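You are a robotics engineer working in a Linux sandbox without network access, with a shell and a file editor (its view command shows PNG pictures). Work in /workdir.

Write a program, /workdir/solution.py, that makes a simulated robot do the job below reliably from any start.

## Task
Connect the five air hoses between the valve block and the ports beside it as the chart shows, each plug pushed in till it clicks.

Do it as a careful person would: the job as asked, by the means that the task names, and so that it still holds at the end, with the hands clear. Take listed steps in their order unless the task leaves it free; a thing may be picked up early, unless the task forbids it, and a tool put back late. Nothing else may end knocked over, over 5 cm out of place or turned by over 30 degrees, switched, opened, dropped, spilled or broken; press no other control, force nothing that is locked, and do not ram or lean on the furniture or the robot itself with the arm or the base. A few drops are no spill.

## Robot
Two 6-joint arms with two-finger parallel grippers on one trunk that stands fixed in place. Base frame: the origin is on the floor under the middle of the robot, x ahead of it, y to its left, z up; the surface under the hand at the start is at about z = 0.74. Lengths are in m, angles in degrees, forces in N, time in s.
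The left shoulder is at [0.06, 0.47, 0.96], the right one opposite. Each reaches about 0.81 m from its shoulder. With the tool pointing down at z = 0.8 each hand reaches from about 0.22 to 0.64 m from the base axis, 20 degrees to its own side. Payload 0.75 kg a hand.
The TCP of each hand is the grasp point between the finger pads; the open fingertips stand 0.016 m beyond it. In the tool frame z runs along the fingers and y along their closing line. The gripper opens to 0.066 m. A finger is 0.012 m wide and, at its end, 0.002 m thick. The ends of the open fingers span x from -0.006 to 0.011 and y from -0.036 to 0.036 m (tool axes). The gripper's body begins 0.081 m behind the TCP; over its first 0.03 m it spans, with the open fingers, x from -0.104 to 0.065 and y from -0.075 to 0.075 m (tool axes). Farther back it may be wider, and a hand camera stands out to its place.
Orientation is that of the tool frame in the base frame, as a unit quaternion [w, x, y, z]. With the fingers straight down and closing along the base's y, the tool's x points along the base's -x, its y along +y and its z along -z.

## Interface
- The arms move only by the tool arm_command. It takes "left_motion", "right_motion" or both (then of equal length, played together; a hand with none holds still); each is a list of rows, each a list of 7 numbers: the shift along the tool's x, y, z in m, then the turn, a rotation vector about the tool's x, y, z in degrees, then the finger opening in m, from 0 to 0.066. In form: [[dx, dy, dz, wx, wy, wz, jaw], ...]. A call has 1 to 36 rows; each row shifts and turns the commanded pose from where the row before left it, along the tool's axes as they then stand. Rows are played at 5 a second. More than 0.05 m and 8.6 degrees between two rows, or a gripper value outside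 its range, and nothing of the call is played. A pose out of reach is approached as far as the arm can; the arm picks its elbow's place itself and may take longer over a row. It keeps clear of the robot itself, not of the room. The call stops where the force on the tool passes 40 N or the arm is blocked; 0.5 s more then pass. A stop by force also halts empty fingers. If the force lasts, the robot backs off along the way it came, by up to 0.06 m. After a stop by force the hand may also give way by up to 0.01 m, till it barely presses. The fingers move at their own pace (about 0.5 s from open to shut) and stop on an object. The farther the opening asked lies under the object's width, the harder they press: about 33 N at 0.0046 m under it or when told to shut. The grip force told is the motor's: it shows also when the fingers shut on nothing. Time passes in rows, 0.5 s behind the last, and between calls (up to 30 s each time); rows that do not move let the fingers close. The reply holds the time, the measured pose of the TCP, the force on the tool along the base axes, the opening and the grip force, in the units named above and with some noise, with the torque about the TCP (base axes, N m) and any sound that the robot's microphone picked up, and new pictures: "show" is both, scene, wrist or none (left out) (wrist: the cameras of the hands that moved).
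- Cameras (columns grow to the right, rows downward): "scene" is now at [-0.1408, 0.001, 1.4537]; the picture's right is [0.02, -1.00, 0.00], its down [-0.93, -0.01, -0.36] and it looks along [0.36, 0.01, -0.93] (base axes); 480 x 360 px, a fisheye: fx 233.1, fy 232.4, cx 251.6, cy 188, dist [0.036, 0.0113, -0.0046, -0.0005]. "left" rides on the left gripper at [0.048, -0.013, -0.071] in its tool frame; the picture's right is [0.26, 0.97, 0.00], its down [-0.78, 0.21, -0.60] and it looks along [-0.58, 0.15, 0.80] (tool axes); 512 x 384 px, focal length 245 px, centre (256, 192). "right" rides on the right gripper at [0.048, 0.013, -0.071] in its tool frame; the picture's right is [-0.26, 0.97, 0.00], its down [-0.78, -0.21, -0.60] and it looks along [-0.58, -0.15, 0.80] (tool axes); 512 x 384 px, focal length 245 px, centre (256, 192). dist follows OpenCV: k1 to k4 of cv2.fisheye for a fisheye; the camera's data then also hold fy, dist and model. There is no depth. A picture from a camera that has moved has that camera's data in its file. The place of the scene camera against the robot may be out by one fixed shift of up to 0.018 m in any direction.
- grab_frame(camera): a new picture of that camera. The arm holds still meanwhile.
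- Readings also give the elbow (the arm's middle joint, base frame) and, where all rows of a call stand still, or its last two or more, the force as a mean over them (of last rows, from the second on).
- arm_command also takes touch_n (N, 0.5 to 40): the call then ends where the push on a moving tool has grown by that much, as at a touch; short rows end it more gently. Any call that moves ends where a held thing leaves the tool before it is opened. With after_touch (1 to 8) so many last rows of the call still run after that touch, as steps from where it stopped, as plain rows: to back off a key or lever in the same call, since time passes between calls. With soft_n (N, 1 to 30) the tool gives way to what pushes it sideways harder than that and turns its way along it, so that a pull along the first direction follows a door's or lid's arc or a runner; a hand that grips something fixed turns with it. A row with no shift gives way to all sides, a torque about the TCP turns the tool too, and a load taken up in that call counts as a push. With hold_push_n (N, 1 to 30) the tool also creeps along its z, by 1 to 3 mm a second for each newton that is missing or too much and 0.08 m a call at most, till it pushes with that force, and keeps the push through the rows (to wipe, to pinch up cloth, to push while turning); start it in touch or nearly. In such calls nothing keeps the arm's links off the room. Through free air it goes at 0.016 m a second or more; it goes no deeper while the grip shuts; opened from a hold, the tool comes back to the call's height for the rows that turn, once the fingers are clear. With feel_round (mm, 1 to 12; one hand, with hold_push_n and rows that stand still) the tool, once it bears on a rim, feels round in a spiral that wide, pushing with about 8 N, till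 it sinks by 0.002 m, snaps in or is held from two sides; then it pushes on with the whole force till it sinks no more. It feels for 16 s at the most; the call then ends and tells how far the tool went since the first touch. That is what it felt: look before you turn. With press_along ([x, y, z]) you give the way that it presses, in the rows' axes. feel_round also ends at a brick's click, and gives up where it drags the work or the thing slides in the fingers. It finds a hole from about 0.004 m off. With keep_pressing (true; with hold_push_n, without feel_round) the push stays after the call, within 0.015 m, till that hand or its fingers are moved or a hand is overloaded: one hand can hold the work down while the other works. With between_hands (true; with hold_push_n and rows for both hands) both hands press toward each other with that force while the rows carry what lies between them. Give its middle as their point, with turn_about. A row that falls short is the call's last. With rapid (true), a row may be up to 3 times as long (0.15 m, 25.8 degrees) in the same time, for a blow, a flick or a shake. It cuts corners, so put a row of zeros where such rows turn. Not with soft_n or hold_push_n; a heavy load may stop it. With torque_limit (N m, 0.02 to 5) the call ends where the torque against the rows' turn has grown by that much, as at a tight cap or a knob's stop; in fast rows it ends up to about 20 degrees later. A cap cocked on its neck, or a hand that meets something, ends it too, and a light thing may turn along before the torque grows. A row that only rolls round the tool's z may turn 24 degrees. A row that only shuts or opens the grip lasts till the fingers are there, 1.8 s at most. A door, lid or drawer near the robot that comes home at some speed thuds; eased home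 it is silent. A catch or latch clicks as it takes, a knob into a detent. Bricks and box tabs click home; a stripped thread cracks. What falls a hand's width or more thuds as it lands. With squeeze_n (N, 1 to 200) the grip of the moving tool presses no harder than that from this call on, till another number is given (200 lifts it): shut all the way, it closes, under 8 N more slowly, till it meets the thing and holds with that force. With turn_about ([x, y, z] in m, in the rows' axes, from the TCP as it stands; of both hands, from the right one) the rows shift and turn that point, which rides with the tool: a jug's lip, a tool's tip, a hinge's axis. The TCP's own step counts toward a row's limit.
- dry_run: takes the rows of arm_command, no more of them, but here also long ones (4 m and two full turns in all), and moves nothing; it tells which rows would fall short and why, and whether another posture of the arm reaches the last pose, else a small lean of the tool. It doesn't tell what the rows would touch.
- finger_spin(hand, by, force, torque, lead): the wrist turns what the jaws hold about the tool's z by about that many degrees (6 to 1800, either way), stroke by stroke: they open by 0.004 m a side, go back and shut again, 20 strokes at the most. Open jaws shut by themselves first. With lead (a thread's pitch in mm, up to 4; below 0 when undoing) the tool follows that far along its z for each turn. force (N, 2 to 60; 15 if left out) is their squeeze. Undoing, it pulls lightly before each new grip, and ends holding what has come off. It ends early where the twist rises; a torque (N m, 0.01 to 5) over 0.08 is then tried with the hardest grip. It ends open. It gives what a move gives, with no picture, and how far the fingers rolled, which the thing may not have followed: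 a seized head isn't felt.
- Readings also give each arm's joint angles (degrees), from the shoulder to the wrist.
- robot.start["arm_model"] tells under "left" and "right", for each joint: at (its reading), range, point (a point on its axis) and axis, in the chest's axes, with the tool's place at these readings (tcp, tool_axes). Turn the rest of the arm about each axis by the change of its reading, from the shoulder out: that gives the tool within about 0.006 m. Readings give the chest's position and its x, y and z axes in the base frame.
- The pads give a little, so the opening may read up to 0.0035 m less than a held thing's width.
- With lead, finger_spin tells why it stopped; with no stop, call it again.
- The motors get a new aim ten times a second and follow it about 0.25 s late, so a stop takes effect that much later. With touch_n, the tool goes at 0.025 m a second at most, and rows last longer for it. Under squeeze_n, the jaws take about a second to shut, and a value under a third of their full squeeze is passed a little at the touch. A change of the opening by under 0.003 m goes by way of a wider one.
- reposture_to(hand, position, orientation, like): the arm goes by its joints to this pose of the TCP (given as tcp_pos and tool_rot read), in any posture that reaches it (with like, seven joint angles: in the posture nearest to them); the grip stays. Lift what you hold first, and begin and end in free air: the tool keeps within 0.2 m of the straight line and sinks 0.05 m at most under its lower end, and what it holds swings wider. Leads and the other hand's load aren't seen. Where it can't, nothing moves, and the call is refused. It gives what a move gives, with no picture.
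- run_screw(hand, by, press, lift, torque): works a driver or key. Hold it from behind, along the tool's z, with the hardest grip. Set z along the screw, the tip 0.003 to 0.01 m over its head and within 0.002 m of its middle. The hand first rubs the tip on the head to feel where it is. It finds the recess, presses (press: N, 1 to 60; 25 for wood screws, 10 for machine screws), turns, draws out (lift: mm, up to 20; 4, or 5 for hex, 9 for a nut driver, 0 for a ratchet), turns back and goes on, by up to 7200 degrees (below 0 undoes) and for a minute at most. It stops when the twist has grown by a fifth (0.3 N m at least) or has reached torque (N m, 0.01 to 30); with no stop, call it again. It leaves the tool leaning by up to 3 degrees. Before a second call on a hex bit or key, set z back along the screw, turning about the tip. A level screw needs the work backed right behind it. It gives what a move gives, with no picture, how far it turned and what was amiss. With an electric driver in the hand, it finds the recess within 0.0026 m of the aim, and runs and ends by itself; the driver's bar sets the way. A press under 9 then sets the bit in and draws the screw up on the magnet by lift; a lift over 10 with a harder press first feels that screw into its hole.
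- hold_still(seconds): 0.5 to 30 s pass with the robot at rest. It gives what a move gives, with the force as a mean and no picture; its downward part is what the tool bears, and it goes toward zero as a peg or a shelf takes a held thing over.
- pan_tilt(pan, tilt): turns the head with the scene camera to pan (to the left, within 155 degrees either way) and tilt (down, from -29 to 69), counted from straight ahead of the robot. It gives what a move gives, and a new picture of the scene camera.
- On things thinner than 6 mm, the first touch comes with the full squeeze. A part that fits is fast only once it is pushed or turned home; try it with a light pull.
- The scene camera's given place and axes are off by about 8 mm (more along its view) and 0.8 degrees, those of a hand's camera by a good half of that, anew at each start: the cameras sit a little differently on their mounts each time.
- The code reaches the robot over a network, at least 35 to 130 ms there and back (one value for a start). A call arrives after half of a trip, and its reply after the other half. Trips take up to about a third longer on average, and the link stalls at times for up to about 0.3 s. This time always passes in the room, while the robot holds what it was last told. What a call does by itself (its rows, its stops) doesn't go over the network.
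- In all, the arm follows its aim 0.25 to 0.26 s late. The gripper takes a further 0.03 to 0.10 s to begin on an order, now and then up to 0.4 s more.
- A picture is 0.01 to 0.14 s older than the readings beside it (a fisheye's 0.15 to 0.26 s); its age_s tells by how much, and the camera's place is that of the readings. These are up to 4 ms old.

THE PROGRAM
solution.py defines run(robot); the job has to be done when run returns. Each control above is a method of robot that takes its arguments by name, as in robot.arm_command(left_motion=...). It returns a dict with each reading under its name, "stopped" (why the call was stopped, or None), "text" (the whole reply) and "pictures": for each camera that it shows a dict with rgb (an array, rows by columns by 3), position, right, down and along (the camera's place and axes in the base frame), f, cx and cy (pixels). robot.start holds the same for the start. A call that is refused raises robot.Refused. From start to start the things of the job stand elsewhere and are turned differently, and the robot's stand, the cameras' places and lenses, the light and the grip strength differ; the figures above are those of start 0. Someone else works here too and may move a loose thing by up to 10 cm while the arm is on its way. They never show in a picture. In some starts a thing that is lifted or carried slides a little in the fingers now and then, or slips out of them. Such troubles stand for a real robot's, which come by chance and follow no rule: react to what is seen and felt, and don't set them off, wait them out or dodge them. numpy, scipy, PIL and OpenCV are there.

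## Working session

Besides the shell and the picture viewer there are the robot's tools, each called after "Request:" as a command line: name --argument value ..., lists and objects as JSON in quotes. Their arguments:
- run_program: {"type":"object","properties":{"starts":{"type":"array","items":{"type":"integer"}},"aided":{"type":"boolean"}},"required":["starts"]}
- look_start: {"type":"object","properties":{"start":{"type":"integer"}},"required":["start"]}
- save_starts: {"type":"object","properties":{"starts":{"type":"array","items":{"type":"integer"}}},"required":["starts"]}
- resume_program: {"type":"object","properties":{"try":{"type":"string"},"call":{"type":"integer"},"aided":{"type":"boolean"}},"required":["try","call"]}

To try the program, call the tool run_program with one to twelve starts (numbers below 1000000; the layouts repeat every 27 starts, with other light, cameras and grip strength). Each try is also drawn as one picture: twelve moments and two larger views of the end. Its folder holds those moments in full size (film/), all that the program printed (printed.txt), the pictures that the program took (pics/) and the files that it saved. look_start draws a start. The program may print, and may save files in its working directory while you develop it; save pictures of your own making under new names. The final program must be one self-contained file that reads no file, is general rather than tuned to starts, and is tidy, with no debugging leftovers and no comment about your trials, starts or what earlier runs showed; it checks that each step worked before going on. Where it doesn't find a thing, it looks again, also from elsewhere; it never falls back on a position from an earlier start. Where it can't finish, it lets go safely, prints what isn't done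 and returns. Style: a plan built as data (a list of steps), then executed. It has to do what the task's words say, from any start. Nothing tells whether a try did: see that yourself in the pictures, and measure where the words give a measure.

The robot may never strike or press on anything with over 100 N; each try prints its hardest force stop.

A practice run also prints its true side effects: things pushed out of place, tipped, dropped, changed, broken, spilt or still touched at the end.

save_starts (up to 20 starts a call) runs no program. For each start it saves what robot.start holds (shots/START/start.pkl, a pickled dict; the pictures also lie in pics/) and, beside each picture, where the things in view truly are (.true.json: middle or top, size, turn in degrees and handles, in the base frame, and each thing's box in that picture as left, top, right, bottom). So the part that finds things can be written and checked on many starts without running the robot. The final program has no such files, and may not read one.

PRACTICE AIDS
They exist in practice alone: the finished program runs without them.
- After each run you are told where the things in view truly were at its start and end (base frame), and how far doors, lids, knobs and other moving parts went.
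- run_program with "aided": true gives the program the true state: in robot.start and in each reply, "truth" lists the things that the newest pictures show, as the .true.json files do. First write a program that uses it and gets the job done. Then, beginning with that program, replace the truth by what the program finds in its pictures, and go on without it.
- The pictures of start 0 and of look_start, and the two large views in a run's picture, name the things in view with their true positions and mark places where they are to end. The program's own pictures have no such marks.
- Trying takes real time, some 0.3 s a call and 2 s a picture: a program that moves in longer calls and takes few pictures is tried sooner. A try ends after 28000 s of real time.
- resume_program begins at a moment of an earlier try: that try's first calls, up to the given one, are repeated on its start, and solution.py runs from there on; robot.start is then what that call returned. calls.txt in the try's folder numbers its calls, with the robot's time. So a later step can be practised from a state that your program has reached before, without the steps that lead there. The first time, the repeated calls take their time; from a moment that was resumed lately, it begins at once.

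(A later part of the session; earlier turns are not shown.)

```bash
cd /workdir && cat src/a_head.py && ls src && cat src/i_job.py
```

```text
"""Connects five air hoses between the valve block and the ports beside it."""
from functools import cache
from itertools import product

import cv2
import numpy as np
from PIL import Image, ImageDraw, ImageFont
from scipy import ndimage as ndi
from scipy.optimize import least_squares, linear_sum_assignment
from scipy.spatial.transform import Rotation

X, Y, Z = np.eye(3)
TABLE = 0.74


# ---------------------------------------------------------------- geometry

def unit(v):
    v = np.asarray(v, float)
    return v / (np.linalg.norm(v, axis=-1, keepdims=True) + 1e-12)


def turn(vector):
    """Rotation matrix of a rotation vector in degrees."""
    return cv2.Rodrigues(np.radians(np.asarray(vector, float)))[0]


def turn_of(matrix):
    """Rotation vector, in degrees, of a rotation matrix."""
    return Rotation.from_matrix(matrix).as_rotvec(degrees=True)


def angle_about(axis, a, b):
    """The turn about an axis, in degrees, that brings a nearest to b."""
    return np.degrees(np.arctan2(np.linalg.det([axis, a, b]), a @ b - (a @ axis) * (b @ axis)))


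def heading_of(direction):
    return angle_about(Z, X, direction)


class Pose:
    """A rigid transform; calling it maps points."""

    def __init__(self, p=(0, 0, 0), R=np.eye(3)):
        self.p, self.R = np.array(p, float), np.array(R, float)

    def __call__(self, points):
        return np.asarray(points, float) @ self.R.T + self.p

    def __mul__(self, other):
        return Pose(self(other.p), self.R @ other.R)

    def inv(self):
        return Pose(-self.p @ self.R, self.R.T)

    def shifted(self, by):
        return Pose(self.p + by, self.R)

    def gap_to(self, other):
        """Shift (m) and turn (degrees) that lead to the other pose."""
        return np.r_[other.p - self.p, turn_of(other.R @ self.R.T)]

    def moved(self, gap):
        return Pose(self.p + gap[:3], turn(gap[3:]) @ self.R)


class Kinematics:
    """One arm's chain of joints, built from the robot's own model."""

    def __init__(self, model, chest):
        self.used = [i for i, axis in enumerate(model["axis"]) if any(axis)]
        self.home = np.array(model["at"])[self.used]
        self.range = np.array(model["range"])[self.used]
        self.points = chest(np.array(model["point"])[self.used])
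        self.axes = unit(np.array(model["axis"])[self.used]) @ chest.R.T
        tool_axes = Rotation.from_matrix(np.array(model["tool_axes"]).T).as_matrix()
        self.tool = chest * Pose(model["tcp"], tool_axes)

    def forward(self, q):
        """The tool's pose, and its Jacobian (m and degrees for each degree)."""
        chain, points, axes = Pose(), [], []
        for point, axis, angle in zip(self.points, self.axes, q - self.home):
            points.append(chain(point))
            axes.append(chain.R @ axis)
            R = turn(axis * angle)
            chain = chain * Pose(point - R @ point, R)
        tool = chain * self.tool
        return tool, np.c_[np.radians(np.cross(axes, tool.p - points)), axes].T

    def refine(self, q, pose, joints=6):
        """Joint angles near q that reach the pose; with three joints, its position only."""
        q, weight = np.array(q, float), np.r_[np.full(3, 200.0), np.ones(3)]
        for _ in range(12):
            tool, jacobian = self.forward(q)
            gap, jacobian = (tool.gap_to(pose) * weight)[:joints], (jacobian * weight[:, None])[:joints, :joints]
            if np.abs(gap).max() < 0.02:
                break
            step = np.linalg.solve(jacobian.T @ jacobian + 0.003 * np.eye(joints), jacobian.T @ gap)
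            q[:joints] += step * min(1, 15 / np.abs(step).max())
        return q

    def posture(self, pose):
        """Joint angles that reach the pose with the elbow up and the wrist bent down, or None."""
        (shoulder, elbow, wrist), axes = self.points[[1, 2, 4]], self.axes
        motion = pose * self.tool.inv()
        reach, upper, fore = motion(wrist) - shoulder, elbow - shoulder, wrist - elbow
        bend = (reach @ reach - upper @ upper - fore @ fore) / (2 * np.linalg.norm(upper) * np.linalg.norm(fore))
        if abs(bend) > 1:
            return None
        by = np.zeros(6)
        by[0] = angle_about(axes[0], upper + fore, reach)
        by[2] = np.degrees(np.arccos(bend)) - angle_about(axes[2], upper, fore)
        swing, fold = turn(axes[0] * by[0]), turn(axes[2] * by[2])
        by[1] = angle_about(axes[1], upper + fold @ fore, reach @ swing)
        rest = (swing @ turn(axes[1] * by[1]) @ fold).T @ motion.R
        by[3] = angle_about(axes[3], axes[5], rest @ axes[5])
        rest = turn(axes[3] * -by[3]) @ rest
        by[4] = angle_about(axes[4], axes[5], rest @ axes[5])
        by[5] = angle_about(axes[5], axes[4], turn(axes[4] * -by[4]) @ rest @ axes[4])
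        return (self.home + by + 180) % 360 - 180
a_head.py
b_view.py
c_fingers.py
d_panel.py
e_plug.py
e_sheet.py
f_hand.py
g_cal.py
g_room.py
h_cell.py
i_job.py


# ---------------------------------------------------------------- the job

# Distances from the faces between which loose things are safe: nearer, they would end up under
# the connected plugs; farther out, they might slide over the table's edge.
FRONT_ZONE, EDGE_ZONE = 0.07, 0.252
CARRY_HEIGHT = TABLE + 0.072
# The way to a port: (gap before it, height over it) of the plug's tip at each look.
APPROACH = [(0.055, 0.033), (0.025, 0.008), (0.012, 0.001)]
# Where the left camera sees a plug's tip that is in line with its port; the right one sees the mirror image.
TIP_BIAS = np.array([0, -0.0004, 0.0007])
# How deep the tip of a plug goes into its port, and by how much it may be seen short of that.
HOME_DEPTH, HOME_PLAY = 0.013, 0.0007
MOST_FORCE, MOST_TUG = 33, 18
HOVER_JAW, HOSE_JAW, PULL = 0.036, 0.0025, 0.05
# How far connected hoses arch out from the faces, how far a plug trails behind the carried one,
# and how far to the right and left a hose may be drawn.
ARCH_REACH, TRAIL, DRAW_LIMITS = 0.21, 0.50, (-0.45, 0.40)


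class Job(Bench):
    """The handling of the plugs."""

    def __init__(self, robot):
        super().__init__(robot)
        self.troubles = (Stuck, robot.Refused, ValueError, cv2.error)
        self.holder, self.held, self.handled, self.marks = None, None, False, {}
        self.misses, self.drags, self.chance = 0, 0, np.random.default_rng(0)

    def mating(self, panel, port, held, roll, gap, rise=0.0):
        """The tool's pose that holds the plug's tip `gap` before a port."""
        return panel * Pose(port_place(port) - TIP + [-gap, 0, rise], turn(X * roll)) * held.inv()

    def best_roll(self, hand, port, held):
        """The cost and the roll of the easiest way to push a plug, held so, into a port."""
        options = []
        for roll in (0, -10, 10, -20, 20, -30, 30):
            home, before = (self.mating(self.panel, port, held, roll, *at) for at in ((-HOME_DEPTH, 0), APPROACH[0]))
            ease, room = min(hand.ease(home), hand.ease(before) + 3), self.clearance(home, 0.024)
            if ease > 0 and room > 0:
                options.append((0.03 * abs(roll) + 0.3 * max(0, 7 - ease) + 300 * max(0, 0.004 - room), roll))
        return min(options, default=(np.inf, 0))

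    def twists_hose(self, grasp, port, side):
        """Whether the wrist would have to turn the plug the wrong way round to face the port."""
        hand, roll = grasp.hand, self.best_roll(grasp.hand, port, grasp.held)[1]
        goal = self.mating(self.panel, port, grasp.held, roll, *APPROACH[0])
        path = np.linspace(hand.joints_for(goal), hand.joints_for(grasp.shut), 10)
        noses = np.array([(hand.pose_at(q) * grasp.held).R[:, 0] for q in path])
        heading = np.unwrap([heading_of(nose) for nose in noses], period=360)[-1]
        return not -100 < heading * side < 260 or np.abs(noses[:, 2]).max() > 0.7

    def grasps(self, thing, radius=PLUG_RADIUS, goal=None, like=None):
        """Ways to take a thing as (cost, fit for the goal, grasp), the best first.

        A goal is a port with the side on which the hose is to leave it. With `like`, only ways near that grasp."""
        styles, leans = product(self.hands, (0, 180), (22, 32, 42, 10, 0, -12)), np.arange(-32, 33, 8)
        if like:
            styles, leans = [(like.hand, like.flip, like.pitch)], like.lean + np.arange(-8, 9, 4)
        elif radius == HOSE_RADIUS:
            styles = product(self.hands, (0, 180), (0, 18, -12))
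        options = []
        for hand, flip, pitch in styles:
            onward = np.inf
            if goal and not flip and pitch > 15:
                onward = self.best_roll(hand, goal[0], Pose(SEAT, attitude(0, pitch).T))[0]
            for lean, play in product(leans, (0.013, 0.007)):
                grasp = Grasp(hand, thing, radius, self.table, flip, pitch, lean, play)
                room = min(self.clearance(grasp.open, grasp.jaw), self.clearance(grasp.above, HOVER_JAW) * 3 - 0.012)
                if room < -0.008 and not like:
                    continue
                ease = min(hand.ease(grasp.open), hand.ease(grasp.above) + 2) + (3 if like else 0)
                cost = 0.06 * abs(lean) + 0.02 * abs(pitch - (22 if onward < np.inf else 5)) + flip / 360
                cost += 130 * (0.013 - play) + 0.25 * max(0, 7 - ease) + 400 * (max(0, 0.004 - room) + max(0, -room))
                if ease > 0:
                    options.append([cost + (min(onward, 4) if goal else 0), onward < np.inf, grasp])
        for option in sorted(options, key=lambda option: option[0]):
            if option[1]:
                if not self.twists_hose(option[2], *goal):
                    break
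                option[:2] = option[0] + 4, False
        return sorted(options, key=lambda option: option[0])

    def choose(self, options):
        """The cheapest of (cost, ...); after misses, one of the nearly cheapest, so that the next try differs."""
        if not options:
            raise Stuck("no hand can get at the plug")
        return min(options, key=lambda option: option[0] + min(self.misses, 3) * self.chance.random())[1:]

    def hover(self, colour, thing, radius, goal=None):
        """Brings a hand over a plug or a piece of hose, till a close look finds it where it was expected."""
        spot = self.spot_plug if radius == PLUG_RADIUS else self.spot_hose
        for _ in range(3):
            fit, grasp = self.choose(self.grasps(thing, radius, goal))
            view = self.travel(grasp.hand, grasp.above, grasp.up, jaw=HOVER_JAW, look=True)
            before, thing = thing, spot(view, colour, thing)
            if np.linalg.norm(thing.p - before.p) < 0.015 and thing.R[:, 0] @ before.R[:, 0] > 0.95:
                return view, thing, fit, self.choose(self.grasps(thing, radius, like=grasp))[1]
        raise Stuck(f"the {colour} hose was not seen twice in the same place")

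    def close_on(self, grasp, held, slide=None):
        """Lowers the open fingers round a thing, shuts them and lifts it, after a slide if one is given.

        The fingers come in to a plug's flanks while still above the hoses on the table, and slide down along them."""
        hand, width = grasp.hand, 2 * grasp.radius
        above, beside = (grasp.open.shifted(grasp.up * lift) for lift in (width + 0.004, max(0, width - 0.01)))
        hand.go(above, jaw=grasp.jaw, pace=0.3)
        hand.settle(above, grasp.play / 5, grasp.up)
        hand.go(beside, pace=0.07, touch=15)
        short = (hand.pose.p - beside.p) @ grasp.up
        if short > 0.006:
            raise Stuck("something is in the fingers' way")
        if grasp.radius == PLUG_RADIUS:
            hand.grip(width + 0.002)
            push, lift = Z * 0, -0.001
        else:
            push, lift = Z * -3, max(short, 0) - 0.001
        hand.go(grasp.shut.shifted(grasp.up * lift), jaw=width + 0.002, pace=0.07, push=push, free=False)
        if (hand.pose.p - grasp.shut.p) @ grasp.up > 0.002:
            hand.go(hand.pose.shifted(grasp.up * 0.0003), push=push, free=False)
        self.holder, self.held = hand, held
        hand.grip(0 if grasp.radius == PLUG_RADIUS else HOSE_JAW)
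        self.check_grip()
        if hand.opening > width + 0.001:
            raise Stuck("the fingers did not close on the thing alone")
        if slide is not None:
            hand.go(hand.pose.shifted(slide), pace=0.25)
        cramped = self.clearance(hand.pose, width) < 0.012
        view = hand.go(hand.pose.shifted(Z * 0.018 - X * 0.03 if cramped else grasp.up * 0.025), pace=0.3, look=True)
        self.check_grip()
        return view

    def overhang(self, view, colour, thing):
        """How much of the room round a thing is taken up by other hoses that are connected, low or arching."""
        height = np.clip(0.4 * (self.panel.inv()(thing.p)[0] + 0.16), 0, 0.018)
        return crowding(view, view.masks, set(self.taken.values()) - {colour}, thing, height)

    def overreach(self, colour, plug, moved):
        """How much farther into the edge zone a hose would be pushed if one of its plugs were moved so."""
        far = max(self.last_seen[colour] + [plug], key=lambda other: np.linalg.norm(other.p - plug.p))
        ports, reaches = [port for port, taken in self.taken.items() if taken == colour], []
        for pose in (plug, moved):
            push = max(0, np.linalg.norm(far.p - plug.p) - np.linalg.norm(far.p - pose.p))
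            loose = -self.panel.inv()([far(X * push), pose(X * -0.09)])[:, 0]
            reaches.append(bulge(ports[0], self.panel.inv() * pose) if ports else loose)
        return max(0, np.max(reaches[1] - np.maximum(reaches[0], EDGE_ZONE)))

    def slide_for(self, view, colour, plug, grasp):
        """The shift that draws a plug's nose from under another hose; None if there is no need or no room."""
        nose, slide = plug * Pose(TIP), Z * 0.004 - unit(plug.R[:, 0] * [1, 1, 0]) * 0.03
        crossed = (crowding(view, view.masks, set(TINTS) - {colour}, nose) > 0.15
                   or self.overhang(view, colour, nose) > 0.04)
        after = grasp.shut.shifted(slide)
        free = grasp.hand.ease(after) > 0 and self.clearance(after, 0.016) > 0.002
        return slide if crossed and free and self.overreach(colour, plug, plug.shifted(slide)) < 0.005 else None

    def is_covered(self, view, colour, plug):
        """Whether the fingers would catch another hose with this plug."""
        return (bare_share(view, colour, plug) < 0.9 or crowding(view, view.masks, set(TINTS) - {colour}, plug) > 0.22
                or (self.panel.inv()(plug.p)[0] > -0.15 and self.overhang(view, colour, plug) > 0.06))

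    def pick(self, colour, plug, goal=None):
        """Lifts a plug, and tells whether it is held well enough for the goal.

        One that lies under a hose or against a block, or has been missed twice, is taken by its own hose."""
        if self.drags >= self.misses // 2 and self.grasps(plug):
            view, plug, fit, grasp = self.hover(colour, plug, PLUG_RADIUS, goal)
            room = self.clearance(grasp.open, grasp.jaw)
< truncated lines 302-396 >
...0.22, -0.09, 0.012), np.arange(-0.36, 0.34, 0.02), (0, 45, 90)):
            pose = Pose([x, y, PLUG_RADIUS - PORT_HEIGHT], turn(Z * (heading - np.sign(heading) * swing)))
            if swing > abs(heading) or any(np.linalg.norm(pose.p - anchor) > 0.36 for anchor in anchors):
                continue
            room = space[self.cell_of(pose(np.outer([-0.025, -0.01, 0.005, 0.02], X)))]
            cost = 200 * np.maximum(0, 0.028 - room).mean() + swing / 30 + np.abs(pose.p - here.p) @ [8, 15, 0]
            cost += 250 * self.overreach(colour, plug, self.panel * pose)
            if dragged:
                way = np.linspace(here(fingers), pose(fingers), 24)[2:]
                crossings = way[lanes[self.cell_of(way)] < CELL, 0]
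                cost += 4 * (here.inv()(pose.p)[0] > 0.02) + 2.5 * crossings.any() + 3 * (crossings > -0.13).any()
            options.append((cost, self.panel * pose))
        return [pose for _, pose in sorted(options, key=lambda option: option[0])]

    def set_down(self, colour, goal=None):
        """Lays the held plug on a free place, from which it can be taken for the goal if there is one."""
        hand, held = self.holder, self.held
        plug, choice, tried = hand.pose * held, None, []
        for place in self.free_places(colour, plug):
            if any(np.linalg.norm(place.p - other.p) < 0.06 and place.R[:, 0] @ other.R[:, 0] > 0.9 for other in tried):
                continue
            tools = [place * Pose(Z * 0.004, turn(X * lean)) * held.inv() for lean in (0, -15, 15)]
            tools = [tool for tool in tools if hand.ease(tool) > 0 and abs(hand.joints_for(tool)[5] - hand.q[5]) < 200]
            if not tools:
                continue
            tried.append(place)
            choice = choice or (place, tools[0])
            if not goal or any(fit and cost < 3 for cost, fit, _ in self.grasps(place, goal=goal)[:1]):
                choice = place, tools[0]
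                break
        if choice is None:
            raise Stuck("there is no free place for the plug")
        place, tool = choice
        near = np.linalg.norm(place.p - plug.p) < 0.13 and (hand.jaw or not self.taken)
        height = TABLE + (0.05 if hand.jaw else 0.035) if near else CARRY_HEIGHT
        self.carry(tool.shifted(Z * 0.02), height, touch=MOST_TUG if hand.jaw and self.taken else None)
        hand.go(tool, pace=0.1, touch=10)
        self.last_seen[colour] = self.last_seen[colour] + [place]
        self.release(Z * 0.04)

    def release(self, retreat):
        hand, self.holder, self.handled = self.holder, None, True
        hand.grip(hand.opening + 0.011)
        hand.go(hand.pose.shifted(retreat), pace=0.4, free=False)

    def aim_at(self, view, colour, port, panel):
        """Measures anew where the plug sits in the fingers and, past it, where the port is."""
        held, met = track_held(view, colour, self.held, 0.005)
        if met > 0.35:
            self.held = held
        hide(view, view.tool * self.held, lathe(PROFILE, 8))
        for taken in self.taken:
            hide(view, panel * Pose(port_place(taken) - X * BODY[-1, 0]), lathe(PROFILE[:7], 8))
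        seen, met = track_panel(view, panel, 0.005, [0.002] * 3 + [0.5] * 3, self.taken)
        return seen.shifted(TIP_BIAS * [1, self.holder.side, 1]) if met > 0.35 else panel

    def tip_at(self, panel, port):
        """Where the held plug's tip is, from the mouth of a port."""
        return (panel.inv() * self.holder.pose * self.held)(TIP) - port_place(port)

    def lean_in(self, *pushes):
        """Pushes the held plug along its port with one force after the other, and eases off."""
        hand, inward = self.holder, self.panel.R[:, 0]
        for push in pushes:
            if np.linalg.norm(hand.force) < MOST_FORCE:
                hand.go(hand.pose.shifted(inward * 0.002), push=inward * push, free=False)
        hand.go(hand.pose, free=False)

    def feed(self, panel, port, roll):
        """Feeds the held plug into a port in short steps. Tells whether it clicked.

        Where it makes no way, the push grows and the tip feels round."""
        hand, inward, stalls = self.holder, panel.R[:, 0], 0
        for _ in range(30):
            tip = self.tip_at(panel, port)
            depth = tip[0] + 0.003
            if tip[0] < -0.002 and np.hypot(*tip[1:]) > 0.0012:
                depth = min(depth, -0.003)
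            push = min(2.0 * stalls, 20 if tip[0] > 0.003 else 5)
            nudge = turn(X * 140 * stalls) @ Z * min(0.0005 * stalls, 0.001 if tip[0] > 0.003 else 0.002)
            hand.go(self.mating(panel, port, self.held, roll, -depth).shifted(panel.R @ nudge),
                    push=inward * push, free=depth < -0.001)
            if hand.clicked:
                self.lean_in(max(push + 3, 11))
                return True
            stalls += tip[0] > -0.002 and self.tip_at(panel, port)[0] < tip[0] + 0.0012
            if stalls > (12 if tip[0] > 0.003 else 7) or np.linalg.norm(hand.force) > MOST_FORCE:
                break
        self.lean_in()
        return False

    def push_home(self, colour, port):
        """Brings the held plug to a port and pushes it in. Tells whether it clicked; if not, it is still held."""
        hand, panel = self.holder, self.panel
        roll = self.best_roll(hand, port, self.held)[1]

        def before(gap, rise=0.0):
            return self.mating(panel, port, self.held, roll, gap, rise)

        panel = self.aim_at(self.carry(before(*APPROACH[0]), CARRY_HEIGHT, look=True), colour, port, panel)
        for _ in range(3):
            for gap, rise in APPROACH[1:]:
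                if not self.holds_well(port):
                    return False
                panel = self.aim_at(hand.go(before(gap, rise), pace=0.3, look=True), colour, port, panel)
            if self.feed(panel, port, roll):
                return True
            for pull in (0, 3, 6, 9, 12):
                if self.tip_at(panel, port)[0] > -0.003:
                    hand.go(before(0.006 - self.tip_at(panel, port)[0]), push=panel.R[:, 0] * -pull, free=False)
            self.check_grip()
            panel = self.aim_at(hand.go(before(0.012), pace=0.2, look=True), colour, port, panel)
        return False

    def connect_end(self, colour, ports):
        """Takes one of the loose plugs of a hose to its port, or at least to a better place."""
        left, right = sorted(ports, key=lambda port: -port_place(port)[1])
        goals = [goal for goal in ((left, 1), (right, -1)) if goal[0] not in self.taken]
        plugs, trailing = sorted(self.last_seen[colour], key=lambda plug: -plug.p[1]), None
        if len(plugs) == 2:
            # The end goes first that frees the other one, or else draws the hose out rather than bunching it up.
            merits = [self.is_fenced_off(plugs[1 - end], goals[1 - end])
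                      + np.linalg.norm(self.panel(port_place(goals[end][0])) - plugs[1 - end].p) for end in (0, 1)]
            end = int(np.argmax(merits) + self.misses // 4) % 2
            plug, goal, trailing = plugs[end], goals[end], (plugs[1 - end], goals[1 - end])
        else:
            plug, hose = plugs[0], self.cells[self.cover[colour]]
            goal = goals[-1 if (hose[:, 1] > self.panel.inv()(plug.p)[1]).sum() > len(hose) / 2 else 0]
        ready = self.pick(colour, plug, goal)
        if ready and trailing and self.is_fenced_off(*trailing):
            self.draw_through(*trailing)
        if ready and self.push_home(colour, goal[0]):
            self.taken[goal[0]], self.misses, self.drags = colour, 0, 0
            self.last_seen[colour].remove(plug)
            self.leave_seated()
            self.check_port(goal[0])
        else:
            self.set_down(colour, goal)
            self.misses += 0.5

    def leave_seated(self):
        self.release((self.holder.pose * self.held).R[:, 2] * 0.035 - X * 0.012)

    def look_at_port(self, port, limit):
        """Looks steeply down on a connected port, from more sides where its plug seems to stand out near the limit.

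        Tells how far it stands out, or None if it is not there."""
        place, outs = self.panel(port_place(port) + Z * 0.05), []
        hand = self.hands[int(place[1] < 0)]
        for yaw in np.multiply((-5, -18, 8), hand.side):
            poses = (Pose(place - turn(Z * yaw) @ X * (0.026 + 0.0005 * (pitch + abs(yaw))), attitude(yaw, pitch))
                     for pitch in range(0, 40, 5))
            pose = next((pose for pose in poses if hand.ease(pose) > 0 and self.clearance(pose, WIDE) > 0.006), None)
            if pose:
                seen = self.plug_in_port(self.travel(hand, pose, jaw=WIDE, look=True), self.taken[port], port)
                outs += [seen[1]] if seen else []
            if outs and np.mean(outs) < limit - HOME_PLAY / 3:
                break
        return np.median(outs) if outs else None

    def push_again(self, port, out):
        """Takes hold of a plug that has crept out of its port, and pushes it home."""
        holds = [(hand, Pose(SEAT, attitude(0, pitch).T)) for hand, pitch in product(self.hands, (22, 32, 42))]
        options = [(*self.best_roll(hand, port, held), hand, held) for hand, held in holds]
        roll, hand, held = self.choose([option for option in options if option[0] < np.inf])

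        def round_plug(panel, gap, lift):
            return self.mating(panel, port, held * Pose(Z * -lift), roll, out - HOME_DEPTH + gap)

        view = self.travel(hand, round_plug(self.panel, 0.012, 0.04), unit(Z - X), jaw=0.029, look=True)
        panel, out = self.plug_in_port(view, self.taken[port], port) or (self.panel, out)
        hand.settle(round_plug(panel, 0.002, 0.02), 0.002, Z)
        hand.go(round_plug(panel, 0.001, 0), pace=0.07, touch=15)
        self.holder, self.held = hand, held
        hand.grip(0)
        if hand.opening > 0.011:
            self.lean_in(3, 7, 11, 14, 16)
        self.leave_seated()

    def check_port(self, port):
        """Sees to it that a connected plug is home. One that has left its port counts as loose again.

        How it looks right after a push is the mark by which it is judged later on."""
        limit = self.marks.get(port, 0) + HOME_PLAY
        for tries_left in (2, 1, 0):
            out = self.look_at_port(port, limit)
            if out is None or out < limit or not tries_left:
                break
            self.marks.pop(port, None)
            self.push_again(port, max(out, 0))
            limit = 2 * HOME_PLAY
        if out is None or out > HOME_DEPTH / 2:
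            del self.taken[port]
            self.marks.pop(port, None)
        else:
            self.marks.setdefault(port, np.clip(out, -2 * HOME_PLAY, HOME_PLAY))

    def let_go(self):
        """Lays down what a hand may still hold, right where it is, and opens."""
        hand = self.holder
        if hand is None:
            return
        if hand.opening > 0.002 and hand.pose.p[2] > TABLE + 0.025:
            back = self.panel.R[:, 0] * min(0, -0.1 - self.panel.inv()(hand.pose.p)[0])
            for shift in (back, Z * (TABLE + 0.022 - hand.pose.p[2])):
                if hand.ease(hand.pose.shifted(shift)) > -8:
                    hand.go(hand.pose.shifted(shift), pace=0.15, touch=12)
        self.release(hand.pose.R[:, 2] * -0.03)

    def attempt(self, action, *arguments):
        """Runs an action; after trouble, leaves the hands empty for the next one."""
        try:
            action(*arguments)
            return True
        except self.troubles as trouble:
            print(f"  trouble: {trouble}")
            self.misses += 1
            if action != self.let_go:
                self.attempt(self.let_go)
            return False

    def draw_back(self, colour, plug):
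        self.pick(colour, plug)
        self.set_down(colour)
        self.misses, self.drags = 0, 0

    def gather(self):
        """Draws the plugs that lie close before the blocks, or at the table's edge, onto the open table."""
        for _ in range(5):
            near = [(colour, plug) for colour, plugs in self.survey(list(TINTS)).items() for plug in plugs
                    if not FRONT_ZONE < -self.panel.inv()(plug.p)[0] < EDGE_ZONE]
            if not near:
                return
            for colour, plug in sorted(near, key=lambda item: item[1].p[0]):
                self.attempt(self.draw_back, colour, plug)
        raise Stuck("a plug may still lie close to the blocks or the edge")

    def bring_out(self, colour, ports):
        """Draws a plug that cannot be seen into the open by its hose."""
        plug = self.hose_end(colour, port_place(max(ports, key=self.taken.__contains__)))
        if plug is None:
            raise Stuck(f"the {colour} hose is not to be seen")
        self.pick_by_hose(colour, plug)
        self.set_down(colour)
        self.misses += 1

    def connect(self, colour, *ports):
        self.misses, self.drags = 0, 0
        for _ in range(14):
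            if self.loose_count(colour) and self.misses < 7 and self.attempt(self.survey, [colour]):
                self.attempt(self.connect_end if self.last_seen[colour] else self.bring_out, colour, ports)
        if self.loose_count(colour):
            raise Stuck(f"the {colour} hose is not connected")

    def check_ports(self):
        """Looks at every connected port, unless no hose has been handled since this was last done."""
        if self.handled:
            self.handled = False
            for port in PORT_NAMES:
                if port in self.taken:
                    self.attempt(self.check_port, port)

    def withdraw(self):
        self.let_go()
        for hand in self.hands:
            self.park(hand)


# ---------------------------------------------------------------- the plan

# Steps are (action, arguments, whether the rest depends on it).
PREPARATION = [("find_panel", (), True), ("calibrate", ("right",), True), ("calibrate", ("left",), True),
               ("read_chart", (), True), ("gather", (), False)]


def work_plan(lines):
    """Connects the chart's lines from left to right and checks them; later rounds make good what is amiss."""
    lines = sorted(lines, key=lambda line: -min(port_place(port)[1] for port in line[1:]))
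    return ([("connect", line, False) for line in lines] + [("check_ports", (), False)]) * 3


def execute(job, plan):
    for action, arguments, essential in plan:
        if not job.attempt(getattr(job, action), *arguments) and essential:
            return False
    return True


def run(robot):
    job = Job(robot)
    if execute(job, PREPARATION):
        execute(job, work_plan(job.lines))
    else:
        print("NOT done: no hose is connected")
    job.attempt(job.withdraw)
    for colour, *ports in job.lines:
        missing = " and ".join(port for port in ports if job.taken.get(port) != colour)
        print(f"{colour} hose: " + (f"NOT connected to {missing}" if missing else f"joins {' and '.join(ports)}"))
```

```bash
cd /workdir && sed -n 150,262p src/i_job.py
```

```text
        """The shift that draws a plug's nose from under another hose; None if there is no need or no room."""
        nose, slide = plug * Pose(TIP), Z * 0.004 - unit(plug.R[:, 0] * [1, 1, 0]) * 0.03
        crossed = (crowding(view, view.masks, set(TINTS) - {colour}, nose) > 0.15
                   or self.overhang(view, colour, nose) > 0.04)
        after = grasp.shut.shifted(slide)
        free = grasp.hand.ease(after) > 0 and self.clearance(after, 0.016) > 0.002
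        return slide if crossed and free and self.overreach(colour, plug, plug.shifted(slide)) < 0.005 else None

    def is_covered(self, view, colour, plug):
        """Whether the fingers would catch another hose with this plug."""
        return (bare_share(view, colour, plug) < 0.9 or crowding(view, view.masks, set(TINTS) - {colour}, plug) > 0.22
                or (self.panel.inv()(plug.p)[0] > -0.15 and self.overhang(view, colour, plug) > 0.06))

    def pick(self, colour, plug, goal=None):
        """Lifts a plug, and tells whether it is held well enough for the goal.

        One that lies under a hose or against a block, or has been missed twice, is taken by its own hose."""
        if self.drags >= self.misses // 2 and self.grasps(plug):
            view, plug, fit, grasp = self.hover(colour, plug, PLUG_RADIUS, goal)
            room = self.clearance(grasp.open, grasp.jaw)
            drags_first = 3 if self.is_covered(view, colour, plug) else 2 * (room < 0 or abs(grasp.lean) > 25)
            if room > -0.003 and self.drags >= self.misses // 2 + drags_first:
                view = self.close_on(grasp, grasp.held, self.slide_for(view, colour, plug, grasp))
                held, met = track_held(view, colour, grasp.held, 0.008)
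                if met < 0.33:
                    return False
                if bare_share(view, colour, view.tool * held) < 0.9 - 0.04 * self.misses:
                    raise Stuck("another hose lies between the fingers")
                self.held = held
                return fit and self.holds_well(goal[0])
        self.pick_by_hose(colour, plug)
        return False

    def free_pull(self, space, colour, plug, piece):
        """The shift that pulls a piece of hose away from its plug: short of connected hoses and of the edge zone."""
        shifts = np.linspace(0, unit((piece.p - plug.p) * [1, 1, 0]) * PULL, 11)
        room = space[self.cell_of(self.panel.inv()(piece.p + shifts))]
        safe = [self.overreach(colour, plug, plug.shifted(shift)) < 0.005 for shift in shifts]
        return shifts[np.logical_and.accumulate((room >= min(room[0], 0.008)) & safe)][-1] * (room[0] > 0)

    def pick_by_hose(self, colour, plug):
        """Takes a free piece of hose near a plug, and pulls the plug back by it."""
        self.drags += 1
        plug = Pose([*plug.p[:2], self.table + PLUG_RADIUS], turn(Z * heading_of(plug.R[:, 0])))
        behind = plug(X * -0.04)
        x, y, _ = self.panel.inv()(behind - Y * 0.02 * np.sign(behind[1]))
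        view = self.look_down((np.clip(x - 0.08, -0.25, -0.12), y, 0.12))
        pieces = [item for item in self.hose_near(view, colour, behind, 0.14) if plug.inv()(item[1].p)[0] < -0.028]
        space, options = self.space_from(set(self.taken.values()) - {colour}), []
        for crowded, piece in sorted(pieces, key=lambda item: np.linalg.norm(item[1].p - behind))[:10]:
            alone = sum(np.linalg.norm(piece.p - other.p) < 0.025 for _, other in pieces) < 2
            hemmed = max(0, 0.03 - space[self.cell_of(self.panel.inv()(piece.p))])
            hemmed += PULL - np.linalg.norm(self.free_pull(space, colour, plug, piece))
            cost = 30 * np.linalg.norm(piece.p - behind) + 25 * crowded + 60 * hemmed + alone
            options += [(cost + more, piece) for more, _, _ in self.grasps(piece, HOSE_RADIUS)[:1]]
        _, piece, _, grasp = self.hover(colour, *self.choose(options), HOSE_RADIUS)
        self.close_on(grasp, grasp.shut.inv() * plug)
        hand = grasp.hand
        x, y, z = self.panel.inv()(hand.pose.p + self.free_pull(space, colour, plug, piece))
        pose = Pose(self.panel([np.clip(x, -0.25, -0.06), y, z]), hand.pose.R)
        if hand.ease(pose) > -3:
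            hand.go(pose, pace=0.4)
            self.check_grip()

    def check_grip(self):
        hand = self.holder
        if hand.squeeze < 1 or (hand.opening < 0.011 and not hand.jaw):
            raise Stuck("the fingers do not hold the thing")

    def holds_well(self, port):
        """Whether the plug sits deep enough between the pads, and so that the hand can bring it home."""
        tip = self.held.inv()(finger_hull(0)[:4].mean(0))
        return tip[2] < -0.002 and abs(tip[0]) < 0.011 and self.best_roll(self.holder, port, self.held)[0] < np.inf

    def carry(self, pose, height, **options):
        """Brings the held plug to a tool pose, at a height and clear of the blocks."""
        hand, via = self.holder, []
        for end in (hand.pose, pose):
            x, y, _ = self.panel.inv()(end.p)
            via.append([*self.panel([min(x, -0.08), y, 0])[:2], max(height, end.p[2])])
        view = hand.go(pose, via, pace=0.6, **options)
        self.check_grip()
        if np.linalg.norm(hand.pose.p - pose.p) > 0.015:
            raise Stuck("the hose is caught")
        return view

    def is_fenced_off(self, plug, goal):
        """Whether connected hoses arch over the way from a plug back to its port, so that it would hook them."""
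        (x, y, _), home, side = self.panel.inv()(plug.p), port_place(goal[0])[1], goal[1]
        return x > -ARCH_REACH and any(0 < (port_place(port)[1] - home) * side < (y - home) * side + 0.03
                                       for port in self.taken)

    def draw_through(self, trailing, goal):
        """Pulls the held plug aside till the one that trails behind it has slid in front of its own port.

        That one is steered inside or outside the line on which the connected hoses come down on the table."""
        hand, (port, side), x = self.holder, goal, self.panel.inv()(trailing.p)[0]
        x = np.clip(x + 2 * ((-0.105 if x > -0.155 else -0.215) - x), -0.225, -0.09)
        wanted = port_place(port)[1] - side * TRAIL
        for y in np.arange(np.clip(wanted, *DRAW_LIMITS), self.panel.inv()(hand.pose.p)[1], side * 0.02):
            height = CARRY_HEIGHT + 0.015 + min(abs(y - wanted), 0.11)
            pose = Pose([*self.panel([x, y, 0])[:2], height], hand.pose.R)
            if hand.ease(pose) > 0 and abs(hand.joints_for(pose)[5] - hand.q[5]) < 120:
                hand.go(pose, [[*hand.pose.p[:2], CARRY_HEIGHT]], pace=0.5)
                return self.check_grip()

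    def free_places(self, colour, plug):
        """Poses for a plug on the open table, the least crowded and nearest first.

        A plug that hangs on its hose is best not pushed ahead, nor dragged across a connected hose."""
        here, dragged = self.panel.inv() * plug, self.holder.jaw > 0
        space, lanes = (self.space_from(set(colours) - {colour}) for colours in (TINTS, self.taken.values()))
        anchors = [port_place(port) - X * 0.06 for port, taken in self.taken.items() if taken == colour]
```

```bash
cd /workdir && cat src/h_cell.py src/g_room.py
```

```text
# ---------------------------------------------------------------- the bench

# Looks at the ports for calibration: (y aimed at, yaw, pitch, lean, distance), for the left hand.
CALIBRATION_LOOKS = [(0.06, -5, 35, -15, 0.19), (0.10, 35, 20, 0, 0.22), (0.14, 25, 8, 15, 0.22),
                     (0.16, -5, 15, -18, 0.20), (0.12, -40, 25, 0, 0.22), (0.02, -35, 5, 12, 0.22),
                     (0.08, 0, 25, 0, 0.16)]
# Places from which the table is searched, in the frame of the ports.
STATIONS = [(-0.20, y, 0.17) for y in (0.31, 0.155, 0.0, -0.16, -0.32)]
MORE_STATIONS = [(x, y, height) for x, height in ((-0.13, 0.12), (-0.25, 0.13))
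                 for y in (0.38, 0.24, 0.08, -0.08, -0.24, -0.39)]
CHART_STATIONS = [(x, y + aside, height)
                  for x, aside, height in ((-0.22, 0, 0.24), (-0.15, 0, 0.21), (-0.19, 0.04, 0.23))
                  for y in (0.11, 0.02, -0.07, -0.16, 0.20)]
TRAVEL_HEIGHT = TABLE + 0.17
CELL = 0.004
# The table's near and left edges, in the frame of the ports. A blue bench adjoins the left one.
NEAR_EDGE, LEFT_EDGE = -0.285, 0.39


class Bench:
    """What is known of the ports and the hoses, and the looking that finds it out."""

    def __init__(self, robot):
        self.hands = [Hand(robot, "left"), Hand(robot, "right")]
        self.panel, self.sightings = None, []
        self.lines, self.taken = [], {}
        self.last_seen = {colour: [] for colour in TINTS}
        self.phantoms = {colour: [] for colour in TINTS}
        x, y = np.mgrid[NEAR_EDGE:0.0:CELL, -0.47:LEFT_EDGE:CELL]
        self.cells = np.dstack([x, y, 0 * x + 0.004 - PORT_HEIGHT])
        self.cover = {colour: np.zeros(x.shape, bool) for colour in TINTS}

    @property
    def table(self):
        return self.panel.p[2] - PORT_HEIGHT

    def boxes(self):
        return FIXTURE + [seated_box(port) for port in self.taken]

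    def clearance(self, tool, opening):
        return clearance(self.panel.inv() * tool, opening, self.boxes())

    def travel(self, hand, pose, up=Z, **options):
        """Takes an empty hand to a pose over everything on the table, with the other hand out of the way."""
        for other in self.hands:
            if other is not hand:
                self.park(other)
        return self.fly(hand, pose, up, **options)

    def fly(self, hand, pose, up=Z, **options):
        away = unit(Z - hand.pose.R[:, 2] * [2, 2, 1])
        if self.panel and self.clearance(hand.pose, WIDE) < 0.004:
            hand.go(hand.pose.shifted(away * 0.03 - X * 0.025), pace=0.5)
        if hand.jaw < WIDE and hand.pose.p[2] < TRAVEL_HEIGHT - 0.03:
            hand.grip(WIDE)
        via = [end.p + way * max(0, TRAVEL_HEIGHT - end.p[2]) / way[2] for end, way in ((hand.pose, away), (pose, up))]
        return hand.go(pose, via, **options)

    def park(self, hand):
        if np.linalg.norm(hand.pose.p - hand.rest.p) > 0.06:
            self.fly(hand, hand.rest, jaw=WIDE)

    def find_panel(self):
        """Finds the row of ports roughly with each hand's camera, from as many places as it takes."""
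        for hand in sorted(self.hands, key=lambda hand: -hand.pose.p[1] * hand.side):
            pose = Pose(hand.rest.p + [0.03, -0.03 * hand.side, 0], attitude(-20 * hand.side, 20))
            hand.finger_views = [hand.go(pose, jaw=jaw, look=True) for jaw in (WIDE, 0.04, 0.018)]
            find_mount(hand, hand.finger_views)
        for hand in self.hands:
            self.first_sighting(hand)

    def first_sighting(self, hand):
        for x, y in ((0.37, 0.08), (0.35, 0.2), (0.41, 0.0), (0.31, 0.12), (0.44, 0.14), (0.34, -0.06)):
            pose = Pose([x, y * hand.side, TABLE + 0.14], attitude(-10 * hand.side, 40))
            view = self.travel(hand, pose, jaw=WIDE, look=True)
            for ahead in (0.15, 0.20, 0.11, 0.26):
                expected = Pose([x + ahead, 0, TABLE + PORT_HEIGHT])
                seen = search_panel(view, expected, [0.04, 0.12, 0.012, 4, 4, 5], Pose(view.tool.p))
                if seen:
                    self.sightings.append((hand, view.q, seen.inv() * view.tool))
                    self.panel = fit_faults(self.hands, self.sightings, self.panel or Pose(seen.p))
                    return
        raise Stuck(f"the {hand.name} camera did not find the ports")

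    def calibrate(self, name):
        """Learns the lens, the camera's seat and the arm's faults from several looks at the ports."""
        hand, looks = next(hand for hand in self.hands if hand.name == name), []
        for y, yaw, pitch, lean, distance in CALIBRATION_LOOKS:
            R = self.panel.R @ attitude(yaw * hand.side, pitch, lean * hand.side)
            back = R @ (unit([-0.36, 0, 0.93]) * distance + hand.mount.p * [1, 0, 1])
            poses = (Pose(self.panel(Y * (y + more) * hand.side) - back, R) for more in np.arange(0, 0.2, 0.03))
            pose = next((pose for pose in poses if hand.ease(pose) > 4), None)
            if pose is None:
                continue
            view = hand.go(pose, look=True) if looks else self.travel(hand, pose, jaw=WIDE, look=True)
            seen = search_panel(view, self.panel, [0.015] * 3 + [4] * 3, Pose(view.tool.p))
            if seen:
                looks.append((view, view.pose.inv() * seen))
                self.sightings.append((hand, view.q, seen.inv() * view.tool))
                self.panel = fit_faults(self.hands, self.sightings, self.panel)
        if len(looks) < 2:
            raise Stuck(f"the {hand.name} camera saw the ports too seldom")
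        outline, spread = panel_outline(), [0.02] * 3 + [5] * 3
        for view, seen in looks:
            fit_outline(view, outline, view.pose * seen, spread + [0.04], pivot=view.pose, reaches=(3, 3, 2))
        hand.focal = np.median([view.focal for view, _ in looks], 0)
        find_mount(hand, hand.finger_views)
        self.sightings = [sighting for sighting in self.sightings if sighting[0] is not hand]
        for view, seen in looks:
            hand.place(view)
            seen = fit_outline(view, outline, view.pose * seen, spread, pivot=view.pose, reaches=(7, 5, 3, 2))[0]
            self.sightings.append((hand, view.q, seen.inv() * view.tool))
        self.panel = fit_faults(self.hands, self.sightings, self.panel)

    def look_from(self, station, pitch):
        """A view with the hand on whose side a station lies; from farther back if it cannot reach that."""
        place = self.panel(station)
        hand = self.hands[int(place[1] < 0)]
        poses = [Pose(place - X * back, attitude(-10 * hand.side, pitch)) for back in (0, 0.03, 0.06, 0.09)]
        return self.travel(hand, max(poses, key=lambda pose: min(hand.ease(pose), 0)), jaw=WIDE, look=True)

    def read_chart(self):
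        """Reads which hose joins which two ports, from as many places as it takes to be sure."""
        sums, counts = np.zeros((3, 5, 5)), np.zeros((3, 5, 1))
        for station in CHART_STATIONS:
            view = self.look_from(station, 24)
            chart = find_chart(view, self.panel)
            readings = chart_readings(view, chart) if chart else np.zeros_like(sums)
            legible = (readings.max(2, keepdims=True) > 0.7) & (readings[1:].max() > 0.8)
            sums, counts = sums + readings * legible, counts + legible
            choices, margins = zip(*(pair_off(scores) for scores in sums / np.maximum(counts, 1)))
            if min(margins * np.sqrt(counts.min((1, 2)))) > 0.1:
                break
        if min(margins) < 0.03:
            raise Stuck("the chart could not be read")
        names = [list(TINTS)] + [column[-1] for column in COLUMNS]
        self.lines = [tuple(texts[choice] for texts, choice in zip(names, line)) for line in zip(*choices)]

    def table_masks(self, view):
        """Hides the fixture and the seated plugs in a view, and sorts the rest by colour."""
        if view.masks is None:
            shares = lattice((0.5, 0.25), (0.5, 0.05), (0.5, 0.25)) + 0.5
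            for low, high in self.boxes():
                low = np.add(low, X * 0.004)
                hide(view, self.panel, low + (high - low) * shares, 1)
            view.masks = colour_masks(view)
            bench = lattice((0.3, 0.05), (0.2, 0.05), (0, 1)) + [-0.1, LEFT_EDGE + 0.2, -PORT_HEIGHT]
            paint(view.masks["blue"], 0, view, self.panel, bench)
        return view.masks

    def look_down(self, station):
        """Looks at the table from above, and notes where hoses cover it."""
        view = self.look_from(station, 0)
        masks = self.table_masks(view)
        pixels = view.project(self.panel(self.cells))
        seen = view.shows(pixels) & (np.abs(self.cells[..., 1] - station[1]) < 0.25)
        for colour, mask in masks.items():
            self.cover[colour][seen] = view.read(pixels, cv2.blur(mask, (3, 3)))[seen] > 0.3
        return view

    def cell_of(self, places):
        index = np.rint((np.asarray(places) - self.cells[0, 0])[..., :2] / CELL).astype(int)
        return tuple(np.clip(index, 0, np.array(self.cells.shape[:2]) - 1).T)

    def space_from(self, colours):
        """For each cell of the table, its distance from these hoses, also where they arch out of their ports."""
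        covered = np.any([self.cover[colour] & (colour in colours) for colour in TINTS], 0)
        for port, colour in self.taken.items():
            covered |= (np.abs(self.cells - port_place(port)) < [0.14, 0.008, 1]).all(2) & (colour in colours)
        return ndi.distance_transform_edt(~covered) * CELL if covered.any() else np.ones(covered.shape)

    def hose_end(self, colour, start):
        """Follows a hose over the table from a place to its far end. Tells how a plug would lie there, or None."""
        labels, count = ndi.label(ndi.binary_dilation(self.cover[colour], iterations=4))
        if not count:
            return None
        rest = labels == np.bincount(labels[labels > 0]).argmax()
        gaps = np.linalg.norm(self.cells - start, axis=2) + 9 * ~rest
        front = gaps == gaps.min()
        while front.any():
            end, rest = self.cells[front][0], rest & ~front
            front = ndi.binary_dilation(front, np.ones((3, 3))) & rest
        hose = self.cells[self.cover[colour]]
        tip, behind = (hose[np.linalg.norm(hose - end, axis=1) < within].mean(0) for within in (0.03, 0.08))
        return self.panel * Pose(tip, turn(Z * heading_of(tip - behind)))

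    def search_from(self, station, colours):
        """The plugs that are seen from a station, as (colour, quality, pose)."""
        view = self.look_down(station)
        window = self.panel * Pose([-0.135, np.clip(station[1], -0.27, 0.27), PLUG_RADIUS - PORT_HEIGHT])
        return [(colour, *found) for colour in colours
                for found in find_plugs(view, view.masks[colour], colour, window, (0.195, 0.21))]

    def loose_count(self, colour):
        return 2 - list(self.taken.values()).count(colour)

    def survey(self, colours):
        """Searches the table till the loose plugs of these colours are seen; first where they last were."""
        hints = [self.panel.inv()(plug.p)[1] for colour in colours for plug in self.last_seen[colour]]
        first = sorted(STATIONS, key=lambda station: min([abs(station[1] - y) > 0.085 for y in hints], default=0))
        found = {colour: [] for colour in colours}
        for count, station in enumerate(first + MORE_STATIONS, 1):
            for colour, quality, plug in self.search_from(station, colours):
                quality -= 0.1 * sum(np.linalg.norm(place - plug.p) < 0.015 for place in self.phantoms[colour])
                rivals = [fit for fit in found[colour] if np.linalg.norm(fit[1].p - plug.p) < 0.015]
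                others = [fit for fit in found[colour] if fit not in rivals]
                best = max(rivals + [(quality, plug)], key=lambda fit: fit[0])
                found[colour] = sorted(others + [best], key=lambda fit: -fit[0])
            sure = 0.72 if count < len(STATIONS) else 0.62
            if all(sum(fit[0] > sure for fit in found[colour]) >= self.loose_count(colour) for colour in colours):
                break
        for colour in colours:
            self.last_seen[colour] = [plug for _, plug in found[colour][:self.loose_count(colour)]]
        return {colour: self.last_seen[colour] for colour in colours}

    def spot_plug(self, view, colour, expected):
        """The plug of this colour near the expected pose in a close view, on the table or raised on hoses."""
        mask, found = self.table_masks(view)[colour], []
        for height in (0, 0.012, 0.026, 0.042):
            window = Pose([*expected.p[:2], self.table + PLUG_RADIUS + height])
            found += [(quality - height - np.linalg.norm(plug.p - expected.p), plug)
                      for quality, plug in find_plugs(view, mask, colour, window, (0.07, 0.07), height > 0)]
            if any(quality > 0.8 for quality, _ in found):
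                break
        if not found:
            self.phantoms[colour].append(expected.p)
            raise Stuck(f"the {colour} plug is no longer where it was seen")
        return max(found, key=lambda fit: fit[0])[1]

    def hose_near(self, view, colour, place, within):
        window = Pose([*place[:2], self.table + 2 * HOSE_RADIUS])
        return find_hose(view, self.table_masks(view), colour, window, (within, within))

    def spot_hose(self, view, colour, expected):
        """The piece of this hose that lies nearest to the expected pose in a close view."""
        pieces = [piece for _, piece in self.hose_near(view, colour, expected.p, 0.05)]
        if not pieces:
            raise Stuck(f"the {colour} hose is no longer where it was seen")
        piece = min(pieces, key=lambda piece: np.linalg.norm(piece.p - expected.p))
        along = np.clip(piece.inv()(expected.p)[0], -0.008, 0.008)
        return piece * Pose(X * along, turn(Z * 180 * (piece.R[:, 0] @ expected.R[:, 0] < 0)))

    def plug_in_port(self, view, colour, port):
        """The row of ports in a view, and how far the plug of this colour stands out of its port; or None."""
        panel = track_panel(view, self.panel, 0.005, [0.002] * 3 + [0.5] * 3, self.taken)[0]
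        home, mask, fits = panel * Pose(port_place(port) - X * BODY[-1, 0]), colour_masks(view)[colour], []
        for start in np.arange(0, 0.011, 0.002):
            plug, met = fit_outline(view, plug_outline(colour, seated=True), home * Pose(X * -start),
                                    [0.003, 0.0006, 0.0006, 12, 3, 3], pivot=home * Pose(X * 0.018), reaches=(3, 2, 2))
            out = -home.inv()(plug.p)[0]
            if met > 0.3 and body_share(view, mask, plug) > 0.2:
                fits.append((met - 4 * abs(out), out))
        return (panel, max(fits)[1]) if fits else None


# ---------------------------------------------------------------- room for the gripper

# Boxes (low corner, high corner) in the frame of the row of ports: the blocks, and what stands on them.
FIXTURE = [([0, y - half, -PORT_HEIGHT], [0.05, y + half, FACE_HIGH])
           for y, half in ((0.22, 0.065), (0, 0.115), (-0.175, 0.02), (-0.24, 0.02), (-0.305, 0.02))]
FIXTURE += [([0.01, -0.105, FACE_HIGH], [0.05, 0.105, 0.088]), ([0.008, -0.32, FACE_HIGH], [0.04, -0.16, 0.095]),
            ([0.012, 0.285, -0.012], [0.04, 0.325, 0.014])]
# Where a plug's middle is held, in the tool frame.
SEAT = np.array([0.003, 0.0, 0.008])
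# Sections through a finger: z, least x, most x, thickness.
FINGER_SECTIONS = np.array([[0.0156, -0.0026, 0.0078, 0.002], [-0.002, -0.009, 0.011, 0.010],
                            [-0.02, -0.016, 0.0142, 0.018], [-0.032, -0.02, 0.019, 0.023],
                            [-0.043, -0.022, 0.0235, 0.027], [-0.06, -0.026, 0.0235, 0.03]])
GRIPPER_BODY = np.r_[lattice((0.035, 0.0175), (0.075, 0.025), (0.015, 0.015)) + [0, 0, -0.096],
                     lattice((0.084, 0.021), (0.025, 0.025), (0.015, 0.015)) + [-0.02, 0, -0.096]]


def finger_hull(opening):
    """Points on the edges and backs of both fingers; the first four are the corners of their tips."""
    return np.array([[x, side * (opening / 2 + y), z] for z, low, high, thick in FINGER_SECTIONS
                     for x, y in ((low, thick), (high, thick), ((low + high) / 2, thick), (low, 0))
                     for side in (1, -1)])


def seated_box(port):
    return port_place(port) - [0.04, PLUG_RADIUS, PLUG_RADIUS], port_place(port) + [0, PLUG_RADIUS, PLUG_RADIUS]


def clearance(tool, opening, boxes):
    """The least gap between the gripper and the boxes; the body is given a wider berth than the fingers."""
    low, high = np.array(boxes, float).transpose(1, 0, 2)
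    gaps = []
    for points, berth in ((finger_hull(opening), 0), (GRIPPER_BODY, 0.003)):
        points = tool(points)[:, None]
        out = np.maximum(low - points, points - high)
        gaps.append((np.linalg.norm(np.maximum(out, 0), axis=2) + np.minimum(out.max(2), 0)).min() - berth)
    return min(gaps)


def bulge(port, plug):
    """How far from the faces a hose swings out between its port and its other plug (in the ports' frame)."""
    t, start = np.linspace(0, 1, 17)[:, None], port_place(port) + X * (TAIL[0, 0] - BODY[-1, 0])
    chord = start + (plug(X * TAIL[0, 0]) - start) * t ** 2 * (3 - 2 * t)
    curves = chord - np.linspace(0, 1.5, 16)[:, None, None] * t * (1 - t) * ((1 - t) * X + t * plug.R[:, 0])
    return np.interp(HOSE_LENGTH, np.linalg.norm(np.diff(curves, axis=1), axis=2).sum(1), -curves[..., 0].min(1))


def level(plug):
    """The plug's pose without its roll."""
    nose = plug.R[:, 0]
    side = unit(np.cross(Z, nose))
    return Pose(plug.p, np.c_[nose, side, np.cross(nose, side)])


class Grasp:
    """One way for a hand to take hold of a plug, or a piece of hose, that lies on the table."""

    def __init__(self, hand, thing, radius, table, flip, pitch, lean, play):
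        self.hand, self.radius, self.flip, self.pitch, self.lean = hand, radius, flip, pitch, lean
        self.play, self.jaw = play, 2 * radius + play
        thing = level(thing)
        R = thing.R @ attitude(flip, pitch, lean)
        self.up = thing.R @ attitude(flip, 0, lean) @ -Z
        self.held = Pose(SEAT, attitude(flip, pitch).T)
        tool, floor = Pose(thing.p - R @ SEAT, R), min(thing.p[2] - PLUG_RADIUS, table + 0.001) - 0.0005
        lifts = (max(0, floor - tool(finger_hull(opening))[:, 2].min()) for opening in (self.jaw, 2 * radius))
        self.open, self.shut = (tool.shifted(self.up * lift / self.up[2]) for lift in lifts)
        self.above = self.open.shifted(self.up * 0.045)
```

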